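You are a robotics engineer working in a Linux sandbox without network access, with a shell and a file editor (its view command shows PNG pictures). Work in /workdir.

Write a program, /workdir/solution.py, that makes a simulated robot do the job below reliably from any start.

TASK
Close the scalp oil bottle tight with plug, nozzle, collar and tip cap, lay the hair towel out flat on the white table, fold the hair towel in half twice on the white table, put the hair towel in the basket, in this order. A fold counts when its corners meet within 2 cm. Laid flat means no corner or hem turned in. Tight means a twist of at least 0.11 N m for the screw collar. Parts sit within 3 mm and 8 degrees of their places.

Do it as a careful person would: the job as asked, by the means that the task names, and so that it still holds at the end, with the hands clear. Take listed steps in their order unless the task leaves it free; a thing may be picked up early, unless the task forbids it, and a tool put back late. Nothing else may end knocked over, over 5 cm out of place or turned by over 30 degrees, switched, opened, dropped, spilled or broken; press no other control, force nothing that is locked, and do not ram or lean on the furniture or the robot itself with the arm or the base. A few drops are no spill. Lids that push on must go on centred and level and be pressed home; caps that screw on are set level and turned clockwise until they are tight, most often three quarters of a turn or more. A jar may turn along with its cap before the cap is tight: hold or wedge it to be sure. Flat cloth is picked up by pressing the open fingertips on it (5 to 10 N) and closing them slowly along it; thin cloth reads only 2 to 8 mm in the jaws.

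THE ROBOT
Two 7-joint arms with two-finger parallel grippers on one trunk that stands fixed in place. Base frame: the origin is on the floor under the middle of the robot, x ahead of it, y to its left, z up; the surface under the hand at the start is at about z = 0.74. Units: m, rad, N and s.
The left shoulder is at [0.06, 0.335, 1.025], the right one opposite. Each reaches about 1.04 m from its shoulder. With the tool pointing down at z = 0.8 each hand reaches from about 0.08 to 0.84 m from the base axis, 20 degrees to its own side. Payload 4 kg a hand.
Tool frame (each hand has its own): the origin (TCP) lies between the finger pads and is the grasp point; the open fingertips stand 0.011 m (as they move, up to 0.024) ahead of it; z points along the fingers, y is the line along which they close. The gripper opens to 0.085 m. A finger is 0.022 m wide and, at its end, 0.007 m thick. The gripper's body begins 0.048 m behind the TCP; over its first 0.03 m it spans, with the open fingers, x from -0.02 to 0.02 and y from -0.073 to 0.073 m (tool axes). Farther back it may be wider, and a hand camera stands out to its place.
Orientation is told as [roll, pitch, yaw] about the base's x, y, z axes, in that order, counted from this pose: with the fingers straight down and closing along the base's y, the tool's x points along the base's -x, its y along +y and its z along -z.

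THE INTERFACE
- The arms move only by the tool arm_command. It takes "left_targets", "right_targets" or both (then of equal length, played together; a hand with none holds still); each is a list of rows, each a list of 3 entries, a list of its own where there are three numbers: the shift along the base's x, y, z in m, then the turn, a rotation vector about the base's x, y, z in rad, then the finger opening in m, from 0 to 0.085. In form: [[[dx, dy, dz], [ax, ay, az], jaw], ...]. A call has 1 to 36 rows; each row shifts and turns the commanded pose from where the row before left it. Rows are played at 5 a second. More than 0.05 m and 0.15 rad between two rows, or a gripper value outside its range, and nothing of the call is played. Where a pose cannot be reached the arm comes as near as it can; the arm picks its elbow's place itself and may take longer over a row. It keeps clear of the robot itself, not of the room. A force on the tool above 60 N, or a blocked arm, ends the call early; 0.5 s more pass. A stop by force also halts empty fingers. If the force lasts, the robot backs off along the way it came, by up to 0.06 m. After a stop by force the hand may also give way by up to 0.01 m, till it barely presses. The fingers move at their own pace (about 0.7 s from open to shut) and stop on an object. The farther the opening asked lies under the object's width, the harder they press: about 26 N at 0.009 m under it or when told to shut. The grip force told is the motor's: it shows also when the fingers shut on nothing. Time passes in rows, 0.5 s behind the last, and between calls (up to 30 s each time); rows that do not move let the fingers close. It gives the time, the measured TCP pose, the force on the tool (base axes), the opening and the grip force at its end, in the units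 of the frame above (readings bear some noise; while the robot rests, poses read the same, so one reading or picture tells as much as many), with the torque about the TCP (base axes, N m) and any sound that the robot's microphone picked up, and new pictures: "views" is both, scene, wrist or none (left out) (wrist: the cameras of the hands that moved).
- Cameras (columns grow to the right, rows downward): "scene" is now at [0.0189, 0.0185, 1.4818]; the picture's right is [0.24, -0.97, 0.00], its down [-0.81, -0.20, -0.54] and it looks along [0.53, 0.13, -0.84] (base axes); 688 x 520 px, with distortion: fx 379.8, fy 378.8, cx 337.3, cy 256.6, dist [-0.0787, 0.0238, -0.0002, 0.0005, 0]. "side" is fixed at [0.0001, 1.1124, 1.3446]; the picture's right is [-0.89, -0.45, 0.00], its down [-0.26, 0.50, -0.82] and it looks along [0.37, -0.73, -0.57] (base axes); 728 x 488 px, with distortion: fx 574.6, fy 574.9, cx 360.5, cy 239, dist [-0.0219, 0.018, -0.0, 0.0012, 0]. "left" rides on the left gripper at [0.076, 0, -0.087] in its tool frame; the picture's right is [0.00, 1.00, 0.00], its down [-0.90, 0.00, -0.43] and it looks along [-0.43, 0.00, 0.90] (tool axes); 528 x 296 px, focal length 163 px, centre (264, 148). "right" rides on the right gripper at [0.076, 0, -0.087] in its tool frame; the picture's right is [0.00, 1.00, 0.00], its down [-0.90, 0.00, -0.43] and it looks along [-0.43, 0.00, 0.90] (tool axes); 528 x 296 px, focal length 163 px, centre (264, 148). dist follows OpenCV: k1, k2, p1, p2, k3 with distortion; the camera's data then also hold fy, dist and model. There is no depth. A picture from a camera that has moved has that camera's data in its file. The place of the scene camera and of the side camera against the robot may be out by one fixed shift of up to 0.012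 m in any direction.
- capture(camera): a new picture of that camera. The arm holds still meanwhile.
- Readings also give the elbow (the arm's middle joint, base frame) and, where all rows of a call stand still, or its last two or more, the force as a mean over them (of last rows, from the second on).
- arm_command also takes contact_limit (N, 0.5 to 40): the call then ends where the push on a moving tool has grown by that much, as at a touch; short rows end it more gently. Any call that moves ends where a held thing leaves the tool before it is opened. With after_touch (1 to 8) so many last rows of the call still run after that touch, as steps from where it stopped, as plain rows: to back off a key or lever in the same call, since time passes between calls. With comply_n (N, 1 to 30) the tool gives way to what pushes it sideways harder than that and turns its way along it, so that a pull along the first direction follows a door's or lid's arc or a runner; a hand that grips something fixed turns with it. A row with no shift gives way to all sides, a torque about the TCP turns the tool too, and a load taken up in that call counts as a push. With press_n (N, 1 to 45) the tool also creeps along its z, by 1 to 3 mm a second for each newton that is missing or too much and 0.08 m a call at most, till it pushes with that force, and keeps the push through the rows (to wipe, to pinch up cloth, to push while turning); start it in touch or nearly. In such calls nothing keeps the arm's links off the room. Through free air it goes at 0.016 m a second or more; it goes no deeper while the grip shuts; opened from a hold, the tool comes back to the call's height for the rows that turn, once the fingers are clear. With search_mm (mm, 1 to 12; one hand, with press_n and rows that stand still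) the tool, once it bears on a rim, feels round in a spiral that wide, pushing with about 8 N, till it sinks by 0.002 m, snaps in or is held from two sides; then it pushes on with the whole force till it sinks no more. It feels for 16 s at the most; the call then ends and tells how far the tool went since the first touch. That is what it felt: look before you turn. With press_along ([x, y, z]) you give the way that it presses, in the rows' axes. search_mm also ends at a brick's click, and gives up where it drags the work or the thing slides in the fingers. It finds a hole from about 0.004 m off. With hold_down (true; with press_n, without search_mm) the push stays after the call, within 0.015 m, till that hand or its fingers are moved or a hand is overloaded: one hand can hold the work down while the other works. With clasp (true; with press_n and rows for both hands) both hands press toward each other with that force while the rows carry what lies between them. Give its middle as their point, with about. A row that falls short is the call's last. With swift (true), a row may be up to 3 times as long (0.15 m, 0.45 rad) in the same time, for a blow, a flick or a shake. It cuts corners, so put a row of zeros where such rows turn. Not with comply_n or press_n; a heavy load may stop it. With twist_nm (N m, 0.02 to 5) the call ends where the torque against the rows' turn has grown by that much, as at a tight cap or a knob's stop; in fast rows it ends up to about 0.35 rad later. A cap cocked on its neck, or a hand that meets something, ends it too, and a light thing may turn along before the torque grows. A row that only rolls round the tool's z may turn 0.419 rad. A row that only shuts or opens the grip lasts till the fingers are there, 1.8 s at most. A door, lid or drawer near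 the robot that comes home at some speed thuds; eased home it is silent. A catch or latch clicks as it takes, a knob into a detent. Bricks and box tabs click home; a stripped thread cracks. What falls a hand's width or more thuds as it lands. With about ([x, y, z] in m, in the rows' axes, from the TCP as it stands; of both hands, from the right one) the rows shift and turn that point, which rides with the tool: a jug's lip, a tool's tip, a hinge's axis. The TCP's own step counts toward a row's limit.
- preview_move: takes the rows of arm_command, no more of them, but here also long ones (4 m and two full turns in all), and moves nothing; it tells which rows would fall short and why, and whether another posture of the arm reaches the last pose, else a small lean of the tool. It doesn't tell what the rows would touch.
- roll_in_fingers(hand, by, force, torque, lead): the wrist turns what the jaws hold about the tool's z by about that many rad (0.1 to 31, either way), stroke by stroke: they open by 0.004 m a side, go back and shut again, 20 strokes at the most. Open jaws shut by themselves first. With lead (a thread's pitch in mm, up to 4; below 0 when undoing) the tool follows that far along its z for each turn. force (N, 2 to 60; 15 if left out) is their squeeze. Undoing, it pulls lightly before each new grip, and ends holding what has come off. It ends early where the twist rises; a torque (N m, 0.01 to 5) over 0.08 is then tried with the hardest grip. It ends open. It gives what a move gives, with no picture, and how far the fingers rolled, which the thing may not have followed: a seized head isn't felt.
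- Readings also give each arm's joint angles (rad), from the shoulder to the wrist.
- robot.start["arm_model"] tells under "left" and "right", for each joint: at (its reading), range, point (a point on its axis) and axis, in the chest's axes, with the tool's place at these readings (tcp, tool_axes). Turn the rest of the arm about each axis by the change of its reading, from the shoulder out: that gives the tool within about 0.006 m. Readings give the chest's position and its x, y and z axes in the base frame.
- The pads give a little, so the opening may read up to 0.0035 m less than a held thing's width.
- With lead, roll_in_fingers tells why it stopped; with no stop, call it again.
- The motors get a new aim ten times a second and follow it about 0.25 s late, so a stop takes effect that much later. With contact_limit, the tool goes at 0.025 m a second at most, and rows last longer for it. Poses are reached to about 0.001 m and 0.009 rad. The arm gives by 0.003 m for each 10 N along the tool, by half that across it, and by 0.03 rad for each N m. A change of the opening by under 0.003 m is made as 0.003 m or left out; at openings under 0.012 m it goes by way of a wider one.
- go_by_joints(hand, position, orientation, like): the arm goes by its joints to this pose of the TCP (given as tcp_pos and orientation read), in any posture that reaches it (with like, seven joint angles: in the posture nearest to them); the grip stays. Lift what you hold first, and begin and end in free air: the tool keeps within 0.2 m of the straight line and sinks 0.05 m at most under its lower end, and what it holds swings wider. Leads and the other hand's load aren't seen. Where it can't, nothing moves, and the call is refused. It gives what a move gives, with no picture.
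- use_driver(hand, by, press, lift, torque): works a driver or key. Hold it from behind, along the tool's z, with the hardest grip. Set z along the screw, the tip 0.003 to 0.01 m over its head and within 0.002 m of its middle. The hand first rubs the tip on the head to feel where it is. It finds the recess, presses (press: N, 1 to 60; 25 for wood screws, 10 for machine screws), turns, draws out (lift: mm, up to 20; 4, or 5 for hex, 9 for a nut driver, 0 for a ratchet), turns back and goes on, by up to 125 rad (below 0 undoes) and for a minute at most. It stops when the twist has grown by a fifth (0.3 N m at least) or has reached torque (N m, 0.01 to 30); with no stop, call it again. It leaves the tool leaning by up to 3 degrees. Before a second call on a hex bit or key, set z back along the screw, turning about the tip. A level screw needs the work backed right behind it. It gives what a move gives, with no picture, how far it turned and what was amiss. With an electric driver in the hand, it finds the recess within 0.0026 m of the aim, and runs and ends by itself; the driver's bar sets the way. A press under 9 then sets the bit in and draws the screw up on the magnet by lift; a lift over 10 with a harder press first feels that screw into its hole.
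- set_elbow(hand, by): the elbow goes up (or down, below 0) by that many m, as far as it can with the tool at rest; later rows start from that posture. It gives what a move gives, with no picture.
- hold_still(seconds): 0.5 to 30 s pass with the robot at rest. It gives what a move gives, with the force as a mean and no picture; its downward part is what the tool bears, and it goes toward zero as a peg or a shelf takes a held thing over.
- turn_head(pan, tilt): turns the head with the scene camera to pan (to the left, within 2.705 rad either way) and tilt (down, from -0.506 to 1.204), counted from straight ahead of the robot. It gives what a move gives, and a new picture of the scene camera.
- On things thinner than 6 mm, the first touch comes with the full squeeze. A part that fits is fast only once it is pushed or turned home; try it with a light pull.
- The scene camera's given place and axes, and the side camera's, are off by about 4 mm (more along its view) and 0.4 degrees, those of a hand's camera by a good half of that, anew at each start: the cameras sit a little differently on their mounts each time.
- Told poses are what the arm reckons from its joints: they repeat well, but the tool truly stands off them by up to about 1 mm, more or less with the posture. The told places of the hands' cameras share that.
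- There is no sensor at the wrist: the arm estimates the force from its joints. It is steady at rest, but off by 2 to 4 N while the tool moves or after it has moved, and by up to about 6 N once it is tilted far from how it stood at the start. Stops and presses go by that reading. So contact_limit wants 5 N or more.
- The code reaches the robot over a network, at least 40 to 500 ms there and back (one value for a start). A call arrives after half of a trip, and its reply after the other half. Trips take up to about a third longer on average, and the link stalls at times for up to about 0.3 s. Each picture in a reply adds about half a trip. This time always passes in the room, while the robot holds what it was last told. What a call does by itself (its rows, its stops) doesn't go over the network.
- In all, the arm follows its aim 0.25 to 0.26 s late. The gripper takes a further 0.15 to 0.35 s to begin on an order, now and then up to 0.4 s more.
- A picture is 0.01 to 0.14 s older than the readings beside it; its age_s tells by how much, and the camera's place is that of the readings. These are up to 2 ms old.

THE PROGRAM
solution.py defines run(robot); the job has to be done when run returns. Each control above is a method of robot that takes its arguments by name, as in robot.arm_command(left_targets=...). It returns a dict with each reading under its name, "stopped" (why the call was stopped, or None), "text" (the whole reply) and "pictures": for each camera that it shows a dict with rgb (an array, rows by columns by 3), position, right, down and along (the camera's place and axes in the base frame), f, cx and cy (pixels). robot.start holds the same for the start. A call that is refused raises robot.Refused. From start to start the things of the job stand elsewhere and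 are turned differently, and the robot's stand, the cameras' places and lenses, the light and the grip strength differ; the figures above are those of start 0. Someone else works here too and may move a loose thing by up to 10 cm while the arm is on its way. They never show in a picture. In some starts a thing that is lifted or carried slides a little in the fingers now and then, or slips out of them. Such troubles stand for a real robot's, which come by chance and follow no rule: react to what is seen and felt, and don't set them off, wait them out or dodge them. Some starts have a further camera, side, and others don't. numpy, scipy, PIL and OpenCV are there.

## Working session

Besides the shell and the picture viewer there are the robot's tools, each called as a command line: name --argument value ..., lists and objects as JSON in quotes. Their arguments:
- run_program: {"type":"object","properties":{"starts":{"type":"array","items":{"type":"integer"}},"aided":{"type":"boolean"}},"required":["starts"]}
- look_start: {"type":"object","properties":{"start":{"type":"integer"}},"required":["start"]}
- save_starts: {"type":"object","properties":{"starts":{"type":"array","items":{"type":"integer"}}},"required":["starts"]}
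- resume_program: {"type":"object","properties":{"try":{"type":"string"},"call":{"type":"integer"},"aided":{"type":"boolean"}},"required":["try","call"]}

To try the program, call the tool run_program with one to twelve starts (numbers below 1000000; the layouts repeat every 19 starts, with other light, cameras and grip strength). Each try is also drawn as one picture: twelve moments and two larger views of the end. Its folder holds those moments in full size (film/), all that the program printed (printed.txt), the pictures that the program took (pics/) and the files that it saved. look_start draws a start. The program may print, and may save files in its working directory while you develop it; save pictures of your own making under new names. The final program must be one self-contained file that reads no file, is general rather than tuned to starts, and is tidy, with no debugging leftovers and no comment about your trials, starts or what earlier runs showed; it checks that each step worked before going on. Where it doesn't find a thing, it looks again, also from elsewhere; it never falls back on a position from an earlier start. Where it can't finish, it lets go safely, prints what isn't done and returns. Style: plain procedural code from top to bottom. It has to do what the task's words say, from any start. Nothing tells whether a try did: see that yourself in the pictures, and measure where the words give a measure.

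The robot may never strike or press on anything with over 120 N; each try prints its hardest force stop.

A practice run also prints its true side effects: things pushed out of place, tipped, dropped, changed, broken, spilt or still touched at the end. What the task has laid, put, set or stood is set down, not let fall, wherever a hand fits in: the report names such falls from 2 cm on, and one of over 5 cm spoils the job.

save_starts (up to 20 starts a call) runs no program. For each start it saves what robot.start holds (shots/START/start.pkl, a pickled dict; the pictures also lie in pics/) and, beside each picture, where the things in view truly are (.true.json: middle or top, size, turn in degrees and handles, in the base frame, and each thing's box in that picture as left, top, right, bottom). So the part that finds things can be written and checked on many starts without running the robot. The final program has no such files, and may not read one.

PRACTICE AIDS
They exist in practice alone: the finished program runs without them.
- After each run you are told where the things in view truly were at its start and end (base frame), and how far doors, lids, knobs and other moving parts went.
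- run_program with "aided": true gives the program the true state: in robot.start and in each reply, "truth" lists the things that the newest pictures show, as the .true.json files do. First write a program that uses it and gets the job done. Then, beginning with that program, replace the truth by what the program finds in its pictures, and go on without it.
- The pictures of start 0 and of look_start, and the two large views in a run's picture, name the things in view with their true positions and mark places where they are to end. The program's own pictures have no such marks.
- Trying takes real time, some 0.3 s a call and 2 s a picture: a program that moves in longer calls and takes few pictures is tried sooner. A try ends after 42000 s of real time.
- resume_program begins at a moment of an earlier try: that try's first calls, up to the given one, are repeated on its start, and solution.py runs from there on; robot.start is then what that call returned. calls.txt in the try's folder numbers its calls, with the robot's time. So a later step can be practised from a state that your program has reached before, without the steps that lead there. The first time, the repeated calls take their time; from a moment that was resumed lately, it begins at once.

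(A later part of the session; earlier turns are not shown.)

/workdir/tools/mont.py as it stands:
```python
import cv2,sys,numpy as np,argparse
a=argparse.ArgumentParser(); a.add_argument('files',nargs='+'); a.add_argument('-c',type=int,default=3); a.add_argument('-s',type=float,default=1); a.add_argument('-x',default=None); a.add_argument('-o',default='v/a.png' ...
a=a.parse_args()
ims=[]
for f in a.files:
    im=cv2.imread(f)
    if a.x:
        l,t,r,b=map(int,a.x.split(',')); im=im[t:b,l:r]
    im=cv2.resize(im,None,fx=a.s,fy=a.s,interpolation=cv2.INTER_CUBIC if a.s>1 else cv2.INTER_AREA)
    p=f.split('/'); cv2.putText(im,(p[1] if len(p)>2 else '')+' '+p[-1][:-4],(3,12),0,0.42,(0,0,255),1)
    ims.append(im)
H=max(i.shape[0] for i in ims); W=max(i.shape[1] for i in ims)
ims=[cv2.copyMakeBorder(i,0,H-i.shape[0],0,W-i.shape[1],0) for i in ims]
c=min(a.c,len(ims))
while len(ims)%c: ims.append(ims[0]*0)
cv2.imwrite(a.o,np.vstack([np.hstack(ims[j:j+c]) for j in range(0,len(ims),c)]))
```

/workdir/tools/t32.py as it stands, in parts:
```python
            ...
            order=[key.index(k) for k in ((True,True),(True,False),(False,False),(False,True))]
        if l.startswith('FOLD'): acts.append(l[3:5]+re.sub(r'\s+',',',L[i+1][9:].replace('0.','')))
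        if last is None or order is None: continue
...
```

run_program --starts '[75,76,77,78,79,80,81,82,83,84,85,86]' --aided true

```text
start 75: the program ran to its end; ended at 869 s after 243 calls; force stops 0; side effects: hair towel on the floor; picture: runs/053_start75/film.png
truly, at the start (base frame, m): scalp oil bottle middle [0.552, 0.437, 0.794], turned -80.0 degrees; nozzle middle [0.488, 0.395, 0.763], turned -80.0 degrees; drip plug middle [0.478, 0.452, 0.753], turned -80.0 degrees; screw collar middle [0.427, 0.386, 0.753], turned -80.0 degrees; tip cap middle [0.419, 0.441, 0.752], turned -80.0 degrees; hair towel middle [0.529, 0.114, 0.766], its own corners [[0.596, 0.186, 0.743], [0.527, 0.128, 0.743], [0.398, 0.189, 0.743], [0.573, 0.066, 0.783]], 20% lying open; white table top [0.665, 0.122, 0.74], turned 90.0 degrees; towel basket top [0.495, -0.238, 0.744], turned -90.0 degrees; small yellow tray middle [0.493, 0.427, 0.745], turned -80.0 degrees; yellow t-shirt middle [0.722, 0.383, 0.772], its own corners (two of the hem, then the upper outer ends) [[0.801, 0.388, 0.741], [0.729, 0.379, 0.741], [0.673, 0.481, 0.741], [0.777, 0.306, 0.741]], the middle of its top edge [0.638, 0.406, 0.745], 21% lying open; basket middle [0.495, -0.238, 0.762], turned -90.0 degrees
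truly, at the end (base frame, m): scalp oil bottle middle [0.552, 0.437, 0.794], turned -80.0 degrees; nozzle middle [0.488, 0.395, 0.763], turned -80.0 degrees; drip plug middle [0.478, 0.452, 0.753], turned -80.0 degrees; screw collar middle [0.427, 0.386, 0.753], turned -80.0 degrees; tip cap middle [0.419, 0.441, 0.752], turned -80.0 degrees; hair towel middle [0.309, -0.076, 0.025], its own corners [[0.258, -0.119, 0.003], [0.338, -0.098, 0.003], [0.366, -0.019, 0.004], [0.324, 0.022, 0.014]], 20% lying open; white table top [0.665, 0.122, 0.74], turned 90.0 degrees; towel basket top [0.495, -0.238, 0.744], turned -90.0 degrees; basket middle [0.495, -0.238, 0.762], turned -90.0 degrees; mini blender base middle [0.739, -0.153, 0.782], turned -90.0 degrees; brush cushion middle [0.584, -0.597, 0.746], turned -5.0 degrees
Not done: close the bottle, lay the towel out flat, fold it twice, put it in the basket.

start 76: the program ran to its end; ended at 768 s after 218 calls; force stops 0; side effects: none; picture: runs/053_start76/film.png
truly, at the start (base frame, m): scalp oil bottle middle [0.564, 0.478, 0.794], turned -93.0 degrees; nozzle middle [0.492, 0.452, 0.763], turned -93.0 degrees; drip plug middle [0.496, 0.51, 0.753], turned -93.0 degrees; screw collar middle [0.431, 0.457, 0.753], turned -93.0 degrees; tip cap middle [0.436, 0.513, 0.752], turned -93.0 degrees; hair towel middle [0.529, 0.164, 0.766], its own corners [[0.596, 0.236, 0.743], [0.527, 0.178, 0.743], [0.398, 0.239, 0.743], [0.573, 0.116, 0.783]], 20% lying open; white table top [0.665, 0.172, 0.74], turned 90.0 degrees; towel basket top [0.495, -0.188, 0.744], turned -90.0 degrees; small yellow tray middle [0.504, 0.481, 0.745], turned -93.0 degrees; basket middle [0.495,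 -0.188, 0.762], turned -90.0 degrees
truly, at the end (base frame, m): scalp oil bottle middle [0.564, 0.478, 0.794], turned -93.0 degrees; nozzle middle [0.492, 0.452, 0.763], turned -93.0 degrees; drip plug middle [0.496, 0.51, 0.753], turned -93.0 degrees; screw collar middle [0.431, 0.457, 0.753], turned -93.0 degrees; tip cap middle [0.436, 0.513, 0.752], turned -93.0 degrees; hair towel middle [0.494, -0.192, 0.756], its own corners [[0.375, -0.137, 0.747], [0.392, -0.12, 0.768], [0.389, -0.116, 0.756], [0.392, -0.111, 0.75]], 27% lying open; white table top [0.665, 0.172, 0.74], turned 90.0 degrees; towel basket top [0.495, -0.188, 0.744], turned -90.0 degrees; small yellow tray middle [0.504, 0.481, 0.745], turned -93.0 degrees; basket middle [0.495, -0.188, 0.762], turned -90.0 degrees; yellow t-shirt middle [0.722, 0.433, 0.772], its own corners (two of the hem, then the upper outer ends) [[0.801, 0.437, 0.741], [0.729, 0.429, 0.741], [0.673, 0.531, 0.741], [0.777, 0.356, 0.741]], the middle of its top edge [0.638, 0.456, 0.745], 21% lying open; mini blender base middle [0.739, -0.103, 0.782], turned -90.0 degrees
The job is done.

start 77: the program ran to its end; ended at 724 s after 207 calls; force stops 0; side effects: none; picture: runs/053_start77/film.png
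truly, at the start (base frame, m): scalp oil bottle middle [0.496, 0.367, 0.794], turned -94.0 degrees; nozzle middle [0.424, 0.342, 0.763], turned -94.0 degrees; drip plug middle [0.428, 0.399, 0.753], turned -94.0 degrees; screw collar middle [0.362, 0.348, 0.753], turned -94.0 degrees; tip cap middle [0.368, 0.404, 0.752], turned -94.0 degrees; hair towel middle [0.529, 0.064, 0.766], its own corners [[0.596, 0.136, 0.743], [0.527, 0.078, 0.743], [0.398, 0.139, 0.743], [0.573, 0.016, 0.783]], 20% lying open; white table top [0.665, 0.072, 0.74], turned 90.0 degrees; towel basket top [0.495, -0.288, 0.744], turned -90.0 degrees; small yellow tray middle [0.436, 0.371, 0.745], turned -94.0 degrees; yellow t-shirt middle [0.722, 0.333, 0.772], its own corners (two of the hem, then the upper outer ends) [[0.801, 0.338, 0.741], [0.729, 0.329, 0.741], [0.673, 0.431, 0.741], [0.777, 0.256, 0.741]], the middle of its top edge [0.638, 0.356, 0.745], 21% lying open; basket middle [0.495, -0.288, 0.762], turned -90.0 degrees
truly, at the end (base frame, m): scalp oil bottle middle [0.496, 0.367, 0.794], turned -94.0 degrees; nozzle middle [0.424, 0.342, 0.763], turned -94.0 degrees; drip plug middle [0.428, 0.399, 0.753], turned -94.0 degrees; screw collar middle [0.362, 0.348, 0.753], turned -94.0 degrees; tip cap middle [0.368, 0.404, 0.752], turned -94.0 degrees; hair towel middle [0.503, -0.286, 0.756], its own corners [[0.384, -0.235, 0.747], [0.403, -0.214, 0.761], [0.4, -0.21, 0.753], [0.394, -0.214, 0.747]], 29% lying open; white table top [0.665, 0.072, 0.74], turned 90.0 degrees; towel basket top [0.495, -0.288, 0.744], turned -90.0 degrees; small yellow tray middle [0.436, 0.371, 0.745], turned -94.0 degrees; basket middle [0.495, -0.288, 0.762], turned -90.0 degrees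; yellow t-shirt middle [0.722, 0.333, 0.772], its own corners (two of the hem, then the upper outer ends) [[0.801, 0.338, 0.741], [0.729, 0.329, 0.741], [0.673, 0.431, 0.741], [0.777, 0.256, 0.741]], the middle of its top edge [0.638, 0.356, 0.745], 21% lying open; mini blender base middle [0.739, -0.203, 0.782], turned -90.0 degrees
The job is done.

start 78: the program ran to its end; ended at 788 s after 222 calls; force stops 0; side effects: towel basket was pushed out of place; picture: runs/053_start78/film.png
truly, at the start (base frame, m): scalp oil bottle middle [0.469, 0.514, 0.794], turned -94.0 degrees; nozzle middle [0.397, 0.489, 0.763], turned -94.0 degrees; drip plug middle [0.401, 0.547, 0.753], turned -94.0 degrees; screw collar middle [0.335, 0.495, 0.753], turned -94.0 degrees; tip cap middle [0.341, 0.551, 0.752], turned -94.0 degrees; hair towel middle [0.479, 0.214, 0.766], its own corners [[0.546, 0.286, 0.743], [0.477, 0.228, 0.743], [0.348, 0.289, 0.743], [0.523, 0.166, 0.783]], 20% lying open; white table top [0.615, 0.222, 0.74], turned 90.0 degrees; towel basket top [0.445, -0.138, 0.744], turned -90.0 degrees; small yellow tray middle [0.409, 0.518, 0.745], turned -94.0 degrees; basket middle [0.445, -0.138, 0.762], turned -90.0 degrees; yellow t-shirt middle [0.672, 0.483, 0.772], its own corners (two of the hem, then the upper outer ends) [[0.751, 0.487, 0.741], [0.679, 0.479, 0.741], [0.623, 0.581, 0.741], [0.727, 0.406, 0.741]], the middle of its top edge [0.588, 0.506, 0.745], 21% lying open; mini blender base middle [0.689, -0.053, 0.782], turned -90.0 degrees
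truly, at the end (base frame, m): scalp oil bottle middle [0.469, 0.514, 0.794], turned -94.0 degrees; nozzle middle [0.397, 0.489, 0.763], turned -94.0 degrees; drip plug middle [0.401, 0.547, 0.753], turned -94.0 degrees; screw collar middle [0.335, 0.495, 0.753], turned -94.0 degrees; tip cap middle [0.341, 0.551, 0.752], turned -94.0 degrees; hair towel middle [0.486, 0.193, 0.752], its own corners [[0.31, 0.121, 0.743], [0.258, 0.327, 0.743], [0.71, 0.333, 0.743], [0.665, 0.085, 0.743]], 88% lying open; white table top [0.615, 0.222, 0.74], turned 90.0 degrees; towel basket top [0.479, -0.025, 0.744], turned -40.0 degrees; basket middle [0.479, -0.025, 0.762], turned -40.0 degrees; small yellow tray middle [0.409, 0.518, 0.745], turned -94.0 degrees; yellow t-shirt middle [0.672, 0.483, 0.772], its own corners (two of the hem, then the upper outer ends) [[0.751, 0.487, 0.741], [0.679, 0.479, 0.741], [0.623, 0.581, 0.741], [0.727, 0.406, 0.741]], the middle of its top edge [0.588, 0.506, 0.745], 21% lying open
Not done: close the bottle, lay the towel out flat, fold it twice, put it in the basket.

start 79: the program ran to its end; ended at 860 s after 229 calls; force stops 0; side effects: none; picture: runs/053_start79/film.png
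truly, at the start (base frame, m): scalp oil bottle middle [0.544, 0.415, 0.794], turned -101.0 degrees; nozzle middle [0.47, 0.398, 0.763], turned -101.0 degrees; drip plug middle [0.48, 0.455, 0.753], turned -101.0 degrees; screw collar middle [0.409, 0.412, 0.753], turned -101.0 degrees; tip cap middle [0.421, 0.466, 0.752], turned -101.0 degrees; hair towel middle [0.529, 0.114, 0.766], its own corners [[0.596, 0.186, 0.743], [0.527, 0.128, 0.743], [0.398, 0.189, 0.743], [0.573, 0.066, 0.783]], 20% lying open; white table top [0.665, 0.122, 0.74], turned 90.0 degrees; towel basket top [0.495, -0.238, 0.744], turned -90.0 degrees; small yellow tray middle [0.485, 0.426, 0.745], turned -101.0 degrees; yellow t-shirt middle [0.722, 0.383, 0.772], its own corners (two of the hem, then the upper outer ends) [[0.801, 0.388, 0.741], [0.729, 0.379, 0.741], [0.673, 0.481, 0.741], [0.777, 0.306, 0.741]], the middle of its top edge [0.638, 0.406, 0.745], 21% lying open; basket middle [0.495, -0.238, 0.762], turned -90.0 degrees
truly, at the end (base frame, m): scalp oil bottle middle [0.544, 0.415, 0.794], turned -101.0 degrees; nozzle middle [0.47, 0.398, 0.763], turned -101.0 degrees; drip plug middle [0.48, 0.455, 0.753], turned -101.0 degrees; screw collar middle [0.409, 0.412, 0.753], turned -101.0 degrees; tip cap middle [0.421, 0.466, 0.752], turned -101.0 degrees; hair towel middle [0.51, 0.101, 0.746], its own corners [[0.286, -0.052, 0.753], [0.349, 0.178, 0.744], [0.79, 0.12, 0.745], [0.573, 0.287, 0.754]], 58% lying open; white table top [0.665, 0.122, 0.74], turned 90.0 degrees; towel basket top [0.48, -0.23, 0.744], turned -89.0 degrees; basket middle [0.48, -0.23, 0.762], turned -89.0 degrees; small yellow tray middle [0.485, 0.426, 0.745], turned -101.0 degrees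; yellow t-shirt middle [0.722, 0.383, 0.771], its own corners (two of the hem, then the upper outer ends) [[0.801, 0.388, 0.741], [0.729, 0.379, 0.741], [0.673, 0.481, 0.741], [0.777, 0.306, 0.741]], the middle of its top edge [0.638, 0.406, 0.745], 21% lying open
Not done: close the bottle, lay the towel out flat, fold it twice, put it in the basket.

start 80: the program ran to its end; ended at 524 s after 159 calls; force stops 0; side effects: none; picture: runs/053_start80/film.png
truly, at the start (base frame, m): scalp oil bottle middle [0.519, 0.526, 0.794], turned -94.0 degrees; nozzle middle [0.446, 0.501, 0.763], turned -94.0 degrees; drip plug middle [0.451, 0.559, 0.753], turned -94.0 degrees; screw collar middle [0.385, 0.508, 0.753], turned -94.0 degrees; tip cap middle [0.391, 0.564, 0.752], turned -94.0 degrees; hair towel middle [0.529, 0.214, 0.766], its own corners [[0.596, 0.286, 0.743], [0.527, 0.228, 0.743], [0.398, 0.289, 0.743], [0.573, 0.166, 0.783]], 20% lying open; white table top [0.665, 0.222, 0.74], turned 90.0 degrees; towel basket top [0.495, -0.138, 0.744], turned -90.0 degrees; small yellow tray middle [0.459, 0.53, 0.745], turned -94.0 degrees; basket middle [0.495, -0.138, 0.762], turned -90.0 degrees; yellow t-shirt middle [0.722, 0.483, 0.772], its own corners (two of the hem, then the upper outer ends) [[0.801, 0.487, 0.741], [0.729, 0.479, 0.741], [0.673, 0.581, 0.741], [0.777, 0.406, 0.741]], the middle of its top edge [0.638, 0.506, 0.745], 21% lying open; mini blender base middle [0.739, -0.053, 0.782], turned -90.0 degrees
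truly, at the end (base frame, m): scalp oil bottle middle [0.519, 0.526, 0.794], turned -94.0 degrees; nozzle middle [0.446, 0.501, 0.763], turned -94.0 degrees; drip plug middle [0.451, 0.559, 0.753], turned -94.0 degrees; screw collar middle [0.385, 0.508, 0.753], turned -94.0 degrees; tip cap middle [0.391, 0.564, 0.752], turned -94.0 degrees; hair towel middle [0.508, -0.148, 0.756], its own corners [[0.404, -0.067, 0.752], [0.408, -0.062, 0.765], [0.415, -0.079, 0.765], [0.39, -0.086, 0.747]], 28% lying open; white table top [0.665, 0.222, 0.74], turned 90.0 degrees; towel basket top [0.495, -0.138, 0.744], turned -90.0 degrees; small yellow tray middle [0.459, 0.53, 0.745], turned -94.0 degrees; basket middle [0.495, -0.138, 0.762], turned -90.0 degrees; yellow t-shirt middle [0.722, 0.483, 0.772], its own corners (two of the hem, then the upper outer ends) [[0.801, 0.487, 0.741], [0.729, 0.479, 0.741], [0.673, 0.581, 0.741], [0.777, 0.406, 0.741]], the middle of its top edge [0.638, 0.506, 0.745], 21% lying open; mini blender base middle [0.739, -0.053, 0.782], turned -90.0 degrees
The job is done.

start 81: the program ran to its end; ended at 786 s after 211 calls; force stops 0; side effects: none; picture: runs/053_start81/film.png
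truly, at the start (base frame, m): scalp oil bottle middle [0.56, 0.626, 0.794], turned -64.0 degrees; nozzle middle [0.51, 0.569, 0.763], turned -64.0 degrees; drip plug middle [0.485, 0.621, 0.753], turned -64.0 degrees; screw collar middle [0.453, 0.544, 0.753], turned -64.0 degrees; tip cap middle [0.431, 0.595, 0.752], turned -64.0 degrees; hair towel middle [0.579, 0.264, 0.766], its own corners [[0.646, 0.336, 0.743], [0.577, 0.278, 0.743], [0.448, 0.339, 0.743], [0.623, 0.216, 0.783]], 20% lying open; white table top [0.715, 0.272, 0.74], turned 90.0 degrees; towel basket top [0.545, -0.088, 0.744], turned -90.0 degrees; basket middle [0.545, -0.088, 0.762], turned -90.0 degrees; small yellow tray middle [0.506, 0.6, 0.745], turned -64.0 degrees
truly, at the end (base frame, m): scalp oil bottle middle [0.56, 0.626, 0.794], turned -64.0 degrees; nozzle middle [0.51, 0.569, 0.763], turned -64.0 degrees; drip plug middle [0.485, 0.621, 0.753], turned -64.0 degrees; screw collar middle [0.453, 0.544, 0.753], turned -64.0 degrees; tip cap middle [0.431, 0.595, 0.752], turned -64.0 degrees; hair towel middle [0.584, 0.236, 0.743], its own corners [[0.358, 0.095, 0.743], [0.365, 0.387, 0.744], [0.811, 0.381, 0.743], [0.805, 0.084, 0.743]], 99% lying open; white table top [0.715, 0.272, 0.74], turned 90.0 degrees; towel basket top [0.545, -0.088, 0.744], turned -90.0 degrees; basket middle [0.545, -0.088, 0.762], turned -90.0 degrees; small yellow tray middle [0.506, 0.6, 0.745], turned -64.0 degrees; yellow t-shirt middle [0.772, 0.533, 0.772], its own corners (two of the hem, then the upper outer ends) [[0.851, 0.537, 0.741], [0.779, 0.529, 0.741], [0.723, 0.631, 0.741], [0.827, 0.456, 0.741]], the middle of its top edge [0.688, 0.556, 0.745], 21% lying open; mini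 blender base middle [0.789, -0.003, 0.782], turned -90.0 degrees
Not done: close the bottle, lay the towel out flat, fold it twice, put it in the basket.

start 82: the program ran to its end; ended at 702 s after 208 calls; force stops 0; side effects: none; picture: runs/053_start82/film.png
truly, at the start (base frame, m): scalp oil bottle middle [0.557, 0.481, 0.794], turned -91.0 degrees; nozzle middle [0.487, 0.452, 0.763], turned -91.0 degrees; drip plug middle [0.488, 0.51, 0.753], turned -91.0 degrees; screw collar middle [0.425, 0.455, 0.753], turned -91.0 degrees; tip cap middle [0.428, 0.511, 0.752], turned -91.0 degrees; hair towel middle [0.529, 0.164, 0.766], its own corners [[0.596, 0.236, 0.743], [0.527, 0.178, 0.743], [0.398, 0.239, 0.743], [0.573, 0.116, 0.783]], 20% lying open; white table top [0.665, 0.172, 0.74], turned 90.0 degrees; towel basket top [0.495, -0.188, 0.744], turned -90.0 degrees; basket middle [0.495, -0.188, 0.762], turned -90.0 degrees; small yellow tray middle [0.497, 0.482, 0.745], turned -91.0 degrees
truly, at the end (base frame, m): scalp oil bottle middle [0.557, 0.481, 0.794], turned -91.0 degrees; nozzle middle [0.487, 0.452, 0.763], turned -91.0 degrees; drip plug middle [0.488, 0.51, 0.753], turned -91.0 degrees; screw collar middle [0.425, 0.455, 0.753], turned -91.0 degrees; tip cap middle [0.428, 0.511, 0.752], turned -91.0 degrees; hair towel middle [0.506, -0.185, 0.757], its own corners [[0.404, -0.109, 0.754], [0.399, -0.112, 0.749], [0.395, -0.129, 0.747], [0.404, -0.112, 0.761]], 28% lying open; white table top [0.665, 0.172, 0.74], turned 90.0 degrees; towel basket top [0.495, -0.188, 0.744], turned -90.0 degrees; small yellow tray middle [0.497, 0.482, 0.745], turned -91.0 degrees; basket middle [0.495, -0.188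, 0.762], turned -90.0 degrees; yellow t-shirt middle [0.722, 0.431, 0.77], its own corners (two of the hem, then the upper outer ends) [[0.801, 0.437, 0.741], [0.729, 0.429, 0.741], [0.673, 0.531, 0.741], [0.777, 0.356, 0.741]], the middle of its top edge [0.638, 0.456, 0.745], 20% lying open; mini blender base middle [0.739, -0.103, 0.782], turned -90.0 degrees
The job is done.

start 83: the program ran to its end; ended at 673 s after 207 calls; force stops 0; side effects: none; picture: runs/053_start83/film.png
truly, at the start (base frame, m): scalp oil bottle middle [0.492, 0.481, 0.794], turned -86.0 degrees; nozzle middle [0.424, 0.446, 0.763], turned -86.0 degrees; drip plug middle [0.42, 0.504, 0.753], turned -86.0 degrees; screw collar middle [0.362, 0.443, 0.753], turned -86.0 degrees; tip cap middle [0.36, 0.499, 0.752], turned -86.0 degrees; hair towel middle [0.479, 0.164, 0.766], its own corners [[0.546, 0.236, 0.743], [0.477, 0.178, 0.743], [0.348, 0.239, 0.743], [0.523, 0.116, 0.783]], 20% lying open; white table top [0.615, 0.172, 0.74], turned 90.0 degrees; towel basket top [0.445, -0.188, 0.744], turned -90.0 degrees; small yellow tray middle [0.432, 0.476, 0.745], turned -86.0 degrees; basket middle [0.445, -0.188, 0.762], turned -90.0 degrees
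truly, at the end (base frame, m): scalp oil bottle middle [0.492, 0.481, 0.794], turned -86.0 degrees; nozzle middle [0.424, 0.446, 0.763], turned -86.0 degrees; drip plug middle [0.42, 0.504, 0.753], turned -86.0 degrees; screw collar middle [0.362, 0.443, 0.753], turned -86.0 degrees; tip cap middle [0.36, 0.499, 0.752], turned -86.0 degrees; hair towel middle [0.452, -0.189, 0.757], its own corners [[0.35, -0.126, 0.747], [0.349, -0.113, 0.768], [0.344, -0.108, 0.756], [0.347, -0.114, 0.751]], 27% lying open; white table top [0.615, 0.172, 0.74], turned 90.0 degrees; towel basket top [0.445, -0.188, 0.744], turned -90.0 degrees; small yellow tray middle [0.432, 0.476, 0.745], turned -86.0 degrees; yellow t-shirt middle [0.672, 0.432, 0.771], its own corners (two of the hem, then the upper outer ends) [[0.751, 0.437, 0.741], [0.679, 0.429, 0.741], [0.623, 0.531, 0.741], [0.727, 0.356, 0.741]], the middle of its top edge [0.588, 0.456, 0.745], 21% lying open; basket middle [0.445, -0.188, 0.762], turned -90.0 degrees; mini blender base middle [0.689, -0.103, 0.782], turned -90.0 degrees
The job is done.

start 84: the program ran to its end; ended at 818 s after 222 calls; force stops 0; side effects: hair towel on the floor; picture: runs/053_start84/film.png
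truly, at the start (base frame, m): scalp oil bottle middle [0.529, 0.417, 0.794], turned -103.0 degrees; nozzle middle [0.454, 0.403, 0.763], turned -103.0 degrees; drip plug middle [0.467, 0.46, 0.753], turned -103.0 degrees; screw collar middle [0.394, 0.419, 0.753], turned -103.0 degrees; tip cap middle [0.409, 0.473, 0.752], turned -103.0 degrees; hair towel middle [0.529, 0.114, 0.766], its own corners [[0.596, 0.186, 0.743], [0.527, 0.128, 0.743], [0.398, 0.189, 0.743], [0.573, 0.066, 0.783]], 20% lying open; white table top [0.665, 0.122, 0.74], turned 90.0 degrees; towel basket top [0.495, -0.238, 0.744], turned -90.0 degrees; small yellow tray middle [0.471, 0.43, 0.745], turned -103.0 degrees; yellow t-shirt middle [0.722, 0.383, 0.772], its own corners (two of the hem, then the upper outer ends) [[0.801, 0.387, 0.741], [0.729, 0.379, 0.741], [0.673, 0.481, 0.741], [0.777, 0.306, 0.741]], the middle of its top edge [0.638, 0.406, 0.745], 21% lying open; basket middle [0.495, -0.238, 0.762], turned -90.0 degrees
truly, at the end (base frame, m): scalp oil bottle middle [0.529, 0.417, 0.794], turned -103.0 degrees; nozzle middle [0.454, 0.403, 0.763], turned -103.0 degrees; drip plug middle [0.467, 0.46, 0.753], turned -103.0 degrees; screw collar middle [0.394, 0.419, 0.753], turned -103.0 degrees; tip cap middle [0.409, 0.473, 0.752], turned -103.0 degrees; hair towel middle [0.274, -0.021, 0.033], its own corners [[0.182, -0.095, 0.081], [0.201, 0.007, 0.049], [0.452, -0.065, 0.004], [0.251, -0.136, 0.004]], 35% lying open; white table top [0.665, 0.122, 0.74], turned 90.0 degrees; towel basket top [0.495, -0.238, 0.744], turned -90.0 degrees; basket middle [0.495, -0.238, 0.762], turned -90.0 degrees; mini blender base middle [0.739, -0.153, 0.782], turned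 -90.0 degrees; brush cushion middle [0.583, -0.597, 0.746], turned -5.0 degrees
Not done: close the bottle, lay the towel out flat, fold it twice, put it in the basket.

start 85: the program ran to its end; ended at 851 s after 241 calls; force stops 0; side effects: none; picture: runs/053_start85/film.png
truly, at the start (base frame, m): scalp oil bottle middle [0.543, 0.455, 0.794], turned -75.0 degrees; nozzle middle [0.483, 0.408, 0.763], turned -75.0 degrees; drip plug middle [0.468, 0.464, 0.753], turned -75.0 degrees; screw collar middle [0.423, 0.394, 0.753], turned -75.0 degrees; tip cap middle [0.41, 0.449, 0.752], turned -75.0 degrees; hair towel middle [0.529, 0.114, 0.766], its own corners [[0.596, 0.186, 0.743], [0.527, 0.128, 0.743], [0.398, 0.189, 0.743], [0.573, 0.066, 0.783]], 20% lying open; white table top [0.665, 0.122, 0.74], turned 90.0 degrees; towel basket top [0.495, -0.238, 0.744], turned -90.0 degrees; small yellow tray middle [0.485, 0.44, 0.745], turned -75.0 degrees; basket middle [0.495, -0.238, 0.762], turned -90.0 degrees; yellow t-shirt middle [0.722, 0.383, 0.772], its own corners (two of the hem, then the upper outer ends) [[0.801, 0.388, 0.741], [0.729, 0.379, 0.741], [0.673, 0.481, 0.741], [0.777, 0.306, 0.741]], the middle of its top edge [0.638, 0.406, 0.745], 21% lying open
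truly, at the end (base frame, m): scalp oil bottle middle [0.543, 0.455, 0.794], turned -75.0 degrees; nozzle middle [0.483, 0.408, 0.763], turned -75.0 degrees; drip plug middle [0.468, 0.464, 0.753], turned -75.0 degrees; screw collar middle [0.423, 0.394, 0.753], turned -75.0 degrees; tip cap middle [0.41, 0.449, 0.752], turned -75.0 degrees; hair towel middle [0.483, 0.176, 0.753], its own corners [[0.374, 0.234, 0.743], [0.388, 0.241, 0.767], [0.373, 0.242, 0.755], [0.376, 0.252, 0.743]], 26% lying open; white table top [0.665, 0.122, 0.74], turned 90.0 degrees; towel basket top [0.495, -0.238, 0.744], turned -90.0 degrees; small yellow tray middle [0.485, 0.44, 0.745], turned -75.0 degrees; yellow t-shirt middle [0.722, 0.382, 0.771], its own corners (two of the hem, then the upper outer ends) [[0.801, 0.388, 0.741], [0.729, 0.379, 0.741], [0.673, 0.481, 0.741], [0.777, 0.306, 0.741]], the middle of its top edge [0.638, 0.406, 0.745], 20% lying open
Not done: close the bottle, lay the towel out flat, fold it twice, put it in the basket.

start 86: the program ran to its end; ended at 796 s after 235 calls; force stops 0; side effects: none; picture: runs/053_start86/film.png
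truly, at the start (base frame, m): scalp oil bottle middle [0.5, 0.528, 0.794], turned -98.0 degrees; nozzle middle [0.427, 0.508, 0.763], turned -98.0 degrees; drip plug middle [0.435, 0.566, 0.753], turned -98.0 degrees; screw collar middle [0.366, 0.519, 0.753], turned -98.0 degrees; tip cap middle [0.375, 0.574, 0.752], turned -98.0 degrees; hair towel middle [0.529, 0.214, 0.766], its own corners [[0.596, 0.286, 0.743], [0.527, 0.228, 0.743], [0.398, 0.289, 0.743], [0.573, 0.166, 0.783]], 20% lying open; white table top [0.665, 0.222, 0.74], turned 90.0 degrees; towel basket top [0.495, -0.138, 0.744], turned -90.0 degrees; small yellow tray middle [0.441, 0.537, 0.745], turned -98.0 degrees; basket middle [0.495, -0.138, 0.762], turned -90.0 degrees
truly, at the end (base frame, m): scalp oil bottle middle [0.5, 0.528, 0.794], turned -98.0 degrees; nozzle middle [0.427, 0.508, 0.763], turned -98.0 degrees; drip plug middle [0.435, 0.566, 0.753], turned -98.0 degrees; screw collar middle [0.366, 0.519, 0.753], turned -98.0 degrees; tip cap middle [0.375, 0.574, 0.752], turned -98.0 degrees; hair towel middle [0.5, -0.141, 0.756], its own corners [[0.399, -0.065, 0.755], [0.392, -0.069, 0.75], [0.379, -0.093, 0.747], [0.401, -0.069, 0.761]], 27% lying open; white table top [0.665, 0.222, 0.74], turned 90.0 degrees; towel basket top [0.495, -0.138, 0.744], turned -90.0 degrees; small yellow tray middle [0.441, 0.537, 0.745], turned -98.0 degrees; basket middle [0.495, -0.138, 0.762], turned -90.0 degrees; yellow t-shirt middle [0.722, 0.483, 0.772], its own corners (two of the hem, then the upper outer ends) [[0.801, 0.488, 0.741], [0.729, 0.479, 0.741], [0.673, 0.581, 0.741], [0.777, 0.406, 0.741]], the middle of its top edge [0.638, 0.506, 0.745], 21% lying open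; mini blender base middle [0.739, -0.053, 0.782], turned -90.0 degrees
The job is done.
```

```bash
cd /workdir; sed -e "s/if l.startswith('FOLD'): acts/if l.startswith('TILT'): out.append('t'+l[5:])\n        if 'STAGGER' in l: out.append('ST'+re.search(r'\\\\[.*?\\\\]',l).group(0))\n        if l.startswith('FOLD'): acts/" tools/t32.py > tools/t36.py; python3 tools/t36.py 053 | cut -c1-330
```

```text
75 1 T D N? L FLAT@175 D1[22,298,223,301],0044 T D N? T T D N? T T D N? L FLAT@704 D1[221,298,22,303],0049 D2[235,151,224,159],0074 T T CAP STOP 
     F1 L[-3,9] R[4,13] 
     F1 L[-1,13] R[-1,13] t0.11 
     F2 w10.9 z[-1,-8] land w7.7 tcp[25,-20] -> x[-1,-2,0] y[12,20,17] z[3,7,12,30] =20 ST[1.0, 3.5]
76 3 T D N? STOP L FLAT@183 D1[226,297,22,305],0078 D2[226,148,223,155],0066 T T T T T D STOP N? L N FLAT@651 D1[226,298,218,306],0078 D2[228,153,223,153],0082 
     F1 L[2,14] R[-6,13] t0.11 
     F2 w8.4 z[-4,-10] land w6.0 tcp[28,-22] -> x[0,3,15] y[14,13,0] z[3,8,16,21] =21 ST[1.0, 1.5] 
     F1 L[1,14] R[-7,20] t0.06 
     F2 w6.8 z[-5,0] land w6.0 tcp[23,-17] -> x[1,1,0] y[14,9,6] z[3,9,15,26] =14 ST[1.0, 8.5] 
     D w18.8 z[-26,-4,10,36] land w15.6 z[-24,1,11,30] -> x[17,14,17] y[26,21,17] z[7,10,16,28] =31   dx[16,13,17] dy[12,12,11]
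77 2 T D N? L FLAT@182 D1[226,298,22,305],0062 D2[227,148,221,157],0064 T T T T T D N? L FLAT@610 D1[224,296,219,306],0061 D2[235,15,226,153],0068 
     F1 L[-1,15] R[-5,14] t0.06 
     F2 w6.4 z[-5,-6] land w5.9 tcp[30,-20] -> x[0,2,8] y[15,13,4] z[3,8,15,21] =15 ST[2.5, 13.0] 
     F1 L[-3,14] R[-4,16] t0.11 
     F2 w9.5 z[-5,-13] land w7.3 tcp[25,-22] -> x[-3,0,3] y[14,18,14] z[3,7,14,20] =18 ST[5.0, 1.0] 
     D w17.6 z[-28,-22,18,27] land w13.2 z[-25,-21,22,26] -> x[10,16,19] y[21,25,21] z[7,7,13,21] =30   dx[13,16,16] dy[7,7,7]
78 1 T D T D N? L FLAT@250 D1[223,297,22,299],0045 T T T T T T D STOP N? L N L N? CAP 
     F1 L[2,8] R[-3,13]
79 1 T D N? L FLAT@187 D1[221,298,222,303],0061 D2[227,149,224,156],0056 T T T T D T T T D T D T STOP D STOP N? CAP 
     F1 L[2,9] R[2,12] t0.11 
     F2 w6.4 z[-4,-9] land w5.1 tcp[29,-24] -> x[2,-1,10] y[10,11,-4] z[3,5,19,22] =19 ST[12.5, 18.0]
80 2 T D N? L FLAT@168 D1[223,296,219,303],0057 D2[228,15,219,158],0062 T D N? L FLAT@410 D1[222,298,219,302],0049 D2[221,152,223,154],0077 
     F1 L[2,12] R[-6,13] t0.06 
     F2 w7.7 z[-6,-16] land w6.1 tcp[30,-24] -> x[1,1,13] y[10,9,-7] z[3,9,15,22] =21 ST[1.0, 2.0] 
     F1 L[0,10] R[-3,14] t0.11 
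     F2 w8.0 z[-1,-23] land w5.6 tcp[27,-19] -> x[-1,6,10] y[10,14,-8] z[3,9,23,21] =22 ST[15.5, 19.0] 
     D w18.9 z[-26,7,22,29] land w14.4 z[-20,-4,6,14] -> x[14,18,25] y[19,24,7] z[7,12,25,25] =30   dx[15,12,15] dy[9,10,15]
81 0 T D N? STOP L N FLAT@223 D1[226,297,221,305],0057 D2[229,152,223,163],0076 T T T T T T T D N? L FLAT@762 CAP 
     F1 L[0,10] R[-5,12] t0.06 
     F2 w6.0 z[-4,-6] land w5.6 tcp[28,-20] -> x[-1,7,10] y[9,23,13] z[3,9,13,20] =24 ST[9.0, 13.5]
82 1 T D STOP N? L FLAT@184 D1[225,298,22,307],0059 D2[227,147,223,159],0069 T T T T T D L N FLAT@592 D1[224,297,221,306],0061 D2[236,152,222,156],0082 
     F1 L[4,12] R[-3,15] t0.11 
     F2 w5.9 z[-5,-11] land w5.3 tcp[31,-25] -> x[3,9,19] y[12,14,-3] z[3,6,15,21] =22 ST[5.0, -0.0] 
     F1 L[2,9] R[-6,14] t0.06 
     F2 w8.9 z[-8,-3] land w6.9 tcp[27,-14] -> x[2,2,5] y[12,18,19] z[3,7,12,18] =20 ST[2.5, 1.0] 
     D w17.5 z[-28,-19,5,14] land w13.5 z[-26,-18,8,16] -> x[4,9,9] y[17,20,17] z[7,9,14,21] =22   dx[2,7,4] dy[5,2,-2]
83 1 T D N? STOP L FLAT@166 D1[225,297,22,305],0059 D2[227,151,222,156],0074 T T T T D N? L N FLAT@566 D1[22,297,224,306],0068 D2[232,155,225,157],0075 
     F1 L[-2,11] R[-5,15] t0.11 
     F2 w7.2 z[-5,-8] land w5.6 tcp[27,-21] -> x[-2,2,10] y[11,8,-1] z[3,9,17,23] =17 ST[11.0, 13.5] 
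     F1 L[-2,10] R[2,13] t0.06 
     F2 w9.6 z[-1,-28] land w6.7 tcp[24,-20] -> x[-2,-7,-3] y[12,20,16] z[3,8,13,28] =21 ST[1.5, 2.0] 
     D w16.8 z[-29,-15,8,38] land w13.6 z[-28,-12,5,28] -> x[-3,-6,-1] y[12,18,13] z[7,11,16,28] =19   dx[-1,1,2] dy[0,-2,-3]
84 3 T D T D N? L FLAT@252 D1[226,297,219,306],0063 D2[226,148,223,16,],0059 T T T D N? L FLAT@586 D1[222,298,22,301],0036 T T T T CAP STOP 
     F1 L[-1,15] R[-5,15] t0.11 
     F2 w6.0 z[-5,-10] land w5.6 tcp[28,-22] -> x[-2,1,13] y[14,16,0] z[3,8,14,21] =21 ST[1.0, 0.0] 
     F1 L[-1,9] R[1,15]
85 3 T D N? L FLAT@182 D1[226,297,219,303],0063 D2[226,148,224,156],0065 T T T T T D N? T T D N? L FLAT@765 D1[225,294,22,309],0086 D2[234,15,222,154],0091 CAP 
     F1 L[0,14] R[-5,13] t0.11 
     F2 w10.0 z[-7,-11] land w6.4 tcp[28,-21] -> x[-1,3,12] y[15,13,-1] z[3,8,16,21] =21 ST[2.0, 1.5] 
     F1 L[3,18] R[-5,19] t0.06 
     F2 w6.8 z[-7,-10] land w5.6 tcp[26,-14] -> x[2,-1,14] y[18,8,7] z[3,3,15,27] =18 ST[16.0, -0.0]
86 0 T D STOP N? L FLAT@177 D1[224,298,219,305],0058 D2[229,15,217,158],0083 T T T T T D STOP N? L N L FLAT@684 D1[225,297,22,306],0048 D2[233,154,221,155],0076 
     F1 L[0,11] R[-4,14] t0.06 
     F2 w6.5 z[-8,-23] land w5.1 tcp[28,-19] -> x[0,1,9] y[12,14,10] z[3,9,15,28] =14 ST[5.0, 5.5] 
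     F1 L[0,12] R[-4,16] t0.11 
     F2 w8.1 z[-7,-8] land w6.5 tcp[29,-13] -> x[0,2,8] y[13,19,17] z[3,8,14,20] =19 ST[3.5, 5.0] 
     D w16.5 z[-29,-17,12,17] land w13.2 z[-33,-23,3,19] -> x[13,20,22] y[24,28,24] z[7,10,15,21] =34   dx[13,18,14] dy[11,9,7]
```

```bash
cd /workdir; for s in 76 77 80 86 82 83; do ls runs/053_start$s/pics/*_right.png | tail -5 | head -4; done > /tmp/l; python3 tools/mont.py $(cat /tmp/l) -c 4 -s 1.3 -x 130,20,400,250; grep -E "^carry|PINCHED D|LANDED D|LEFT D|pinched" runs/053_start76/log.txt | tail -8 | cut -c1-250
```

```text
carry 714.9 [([0.551, 0.258, 0.785, -3.252, -0.002, 0.002], 0.0076, [-0.3, -0.4, 2.1]), ([0.379, 0.271, 0.784, -0.11, 0.008, -0.007], 0.006, [2.5, -3.7, 3.6])]
pinched t 743.9 r 7814 r [0.3956, 0.2263, 0.7731, -1.5905, 0.0072, -0.2492] F [1.1, -2.5, 15.8] w 0.0188 23.0
   PINCHED D tcp [396.0, 226.0, 773.0] w 0.0188 743.9 [[378, 274, 747], [402, 283, 809], [370, 285, 783], [364, 288, 769]] 0.23 top 0.809
carry 745.9 [([0.387, 0.219, 0.784, -1.588, -0.012, 0.002], 0.0156, [3.9, -2.5, 1.3])]
carry 751.6 [([0.62, -0.189, 1.014, -1.576, 0.002, 0.004], 0.0156, [2.5, -1.8, 0.1])]
carry 758.5 [([0.443, -0.19, 0.804, -1.569, -0.002, -0.0], 0.0156, [1.6, -3.2, 1.5])]
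   LANDED D tcp [443.0, -190.0, 804.0] w 0.0156 758.5 [[425, -139, 780], [479, -141, 834], [425, -127, 815], [418, -123, 805]] 0.22 top 0.834
   LEFT D tcp [430.0, -189.0, 901.0] w 0.048 763.0 [[375, -137, 747], [392, -120, 768], [389, -116, 756], [392, -111, 750]] 0.27 top 0.78
```

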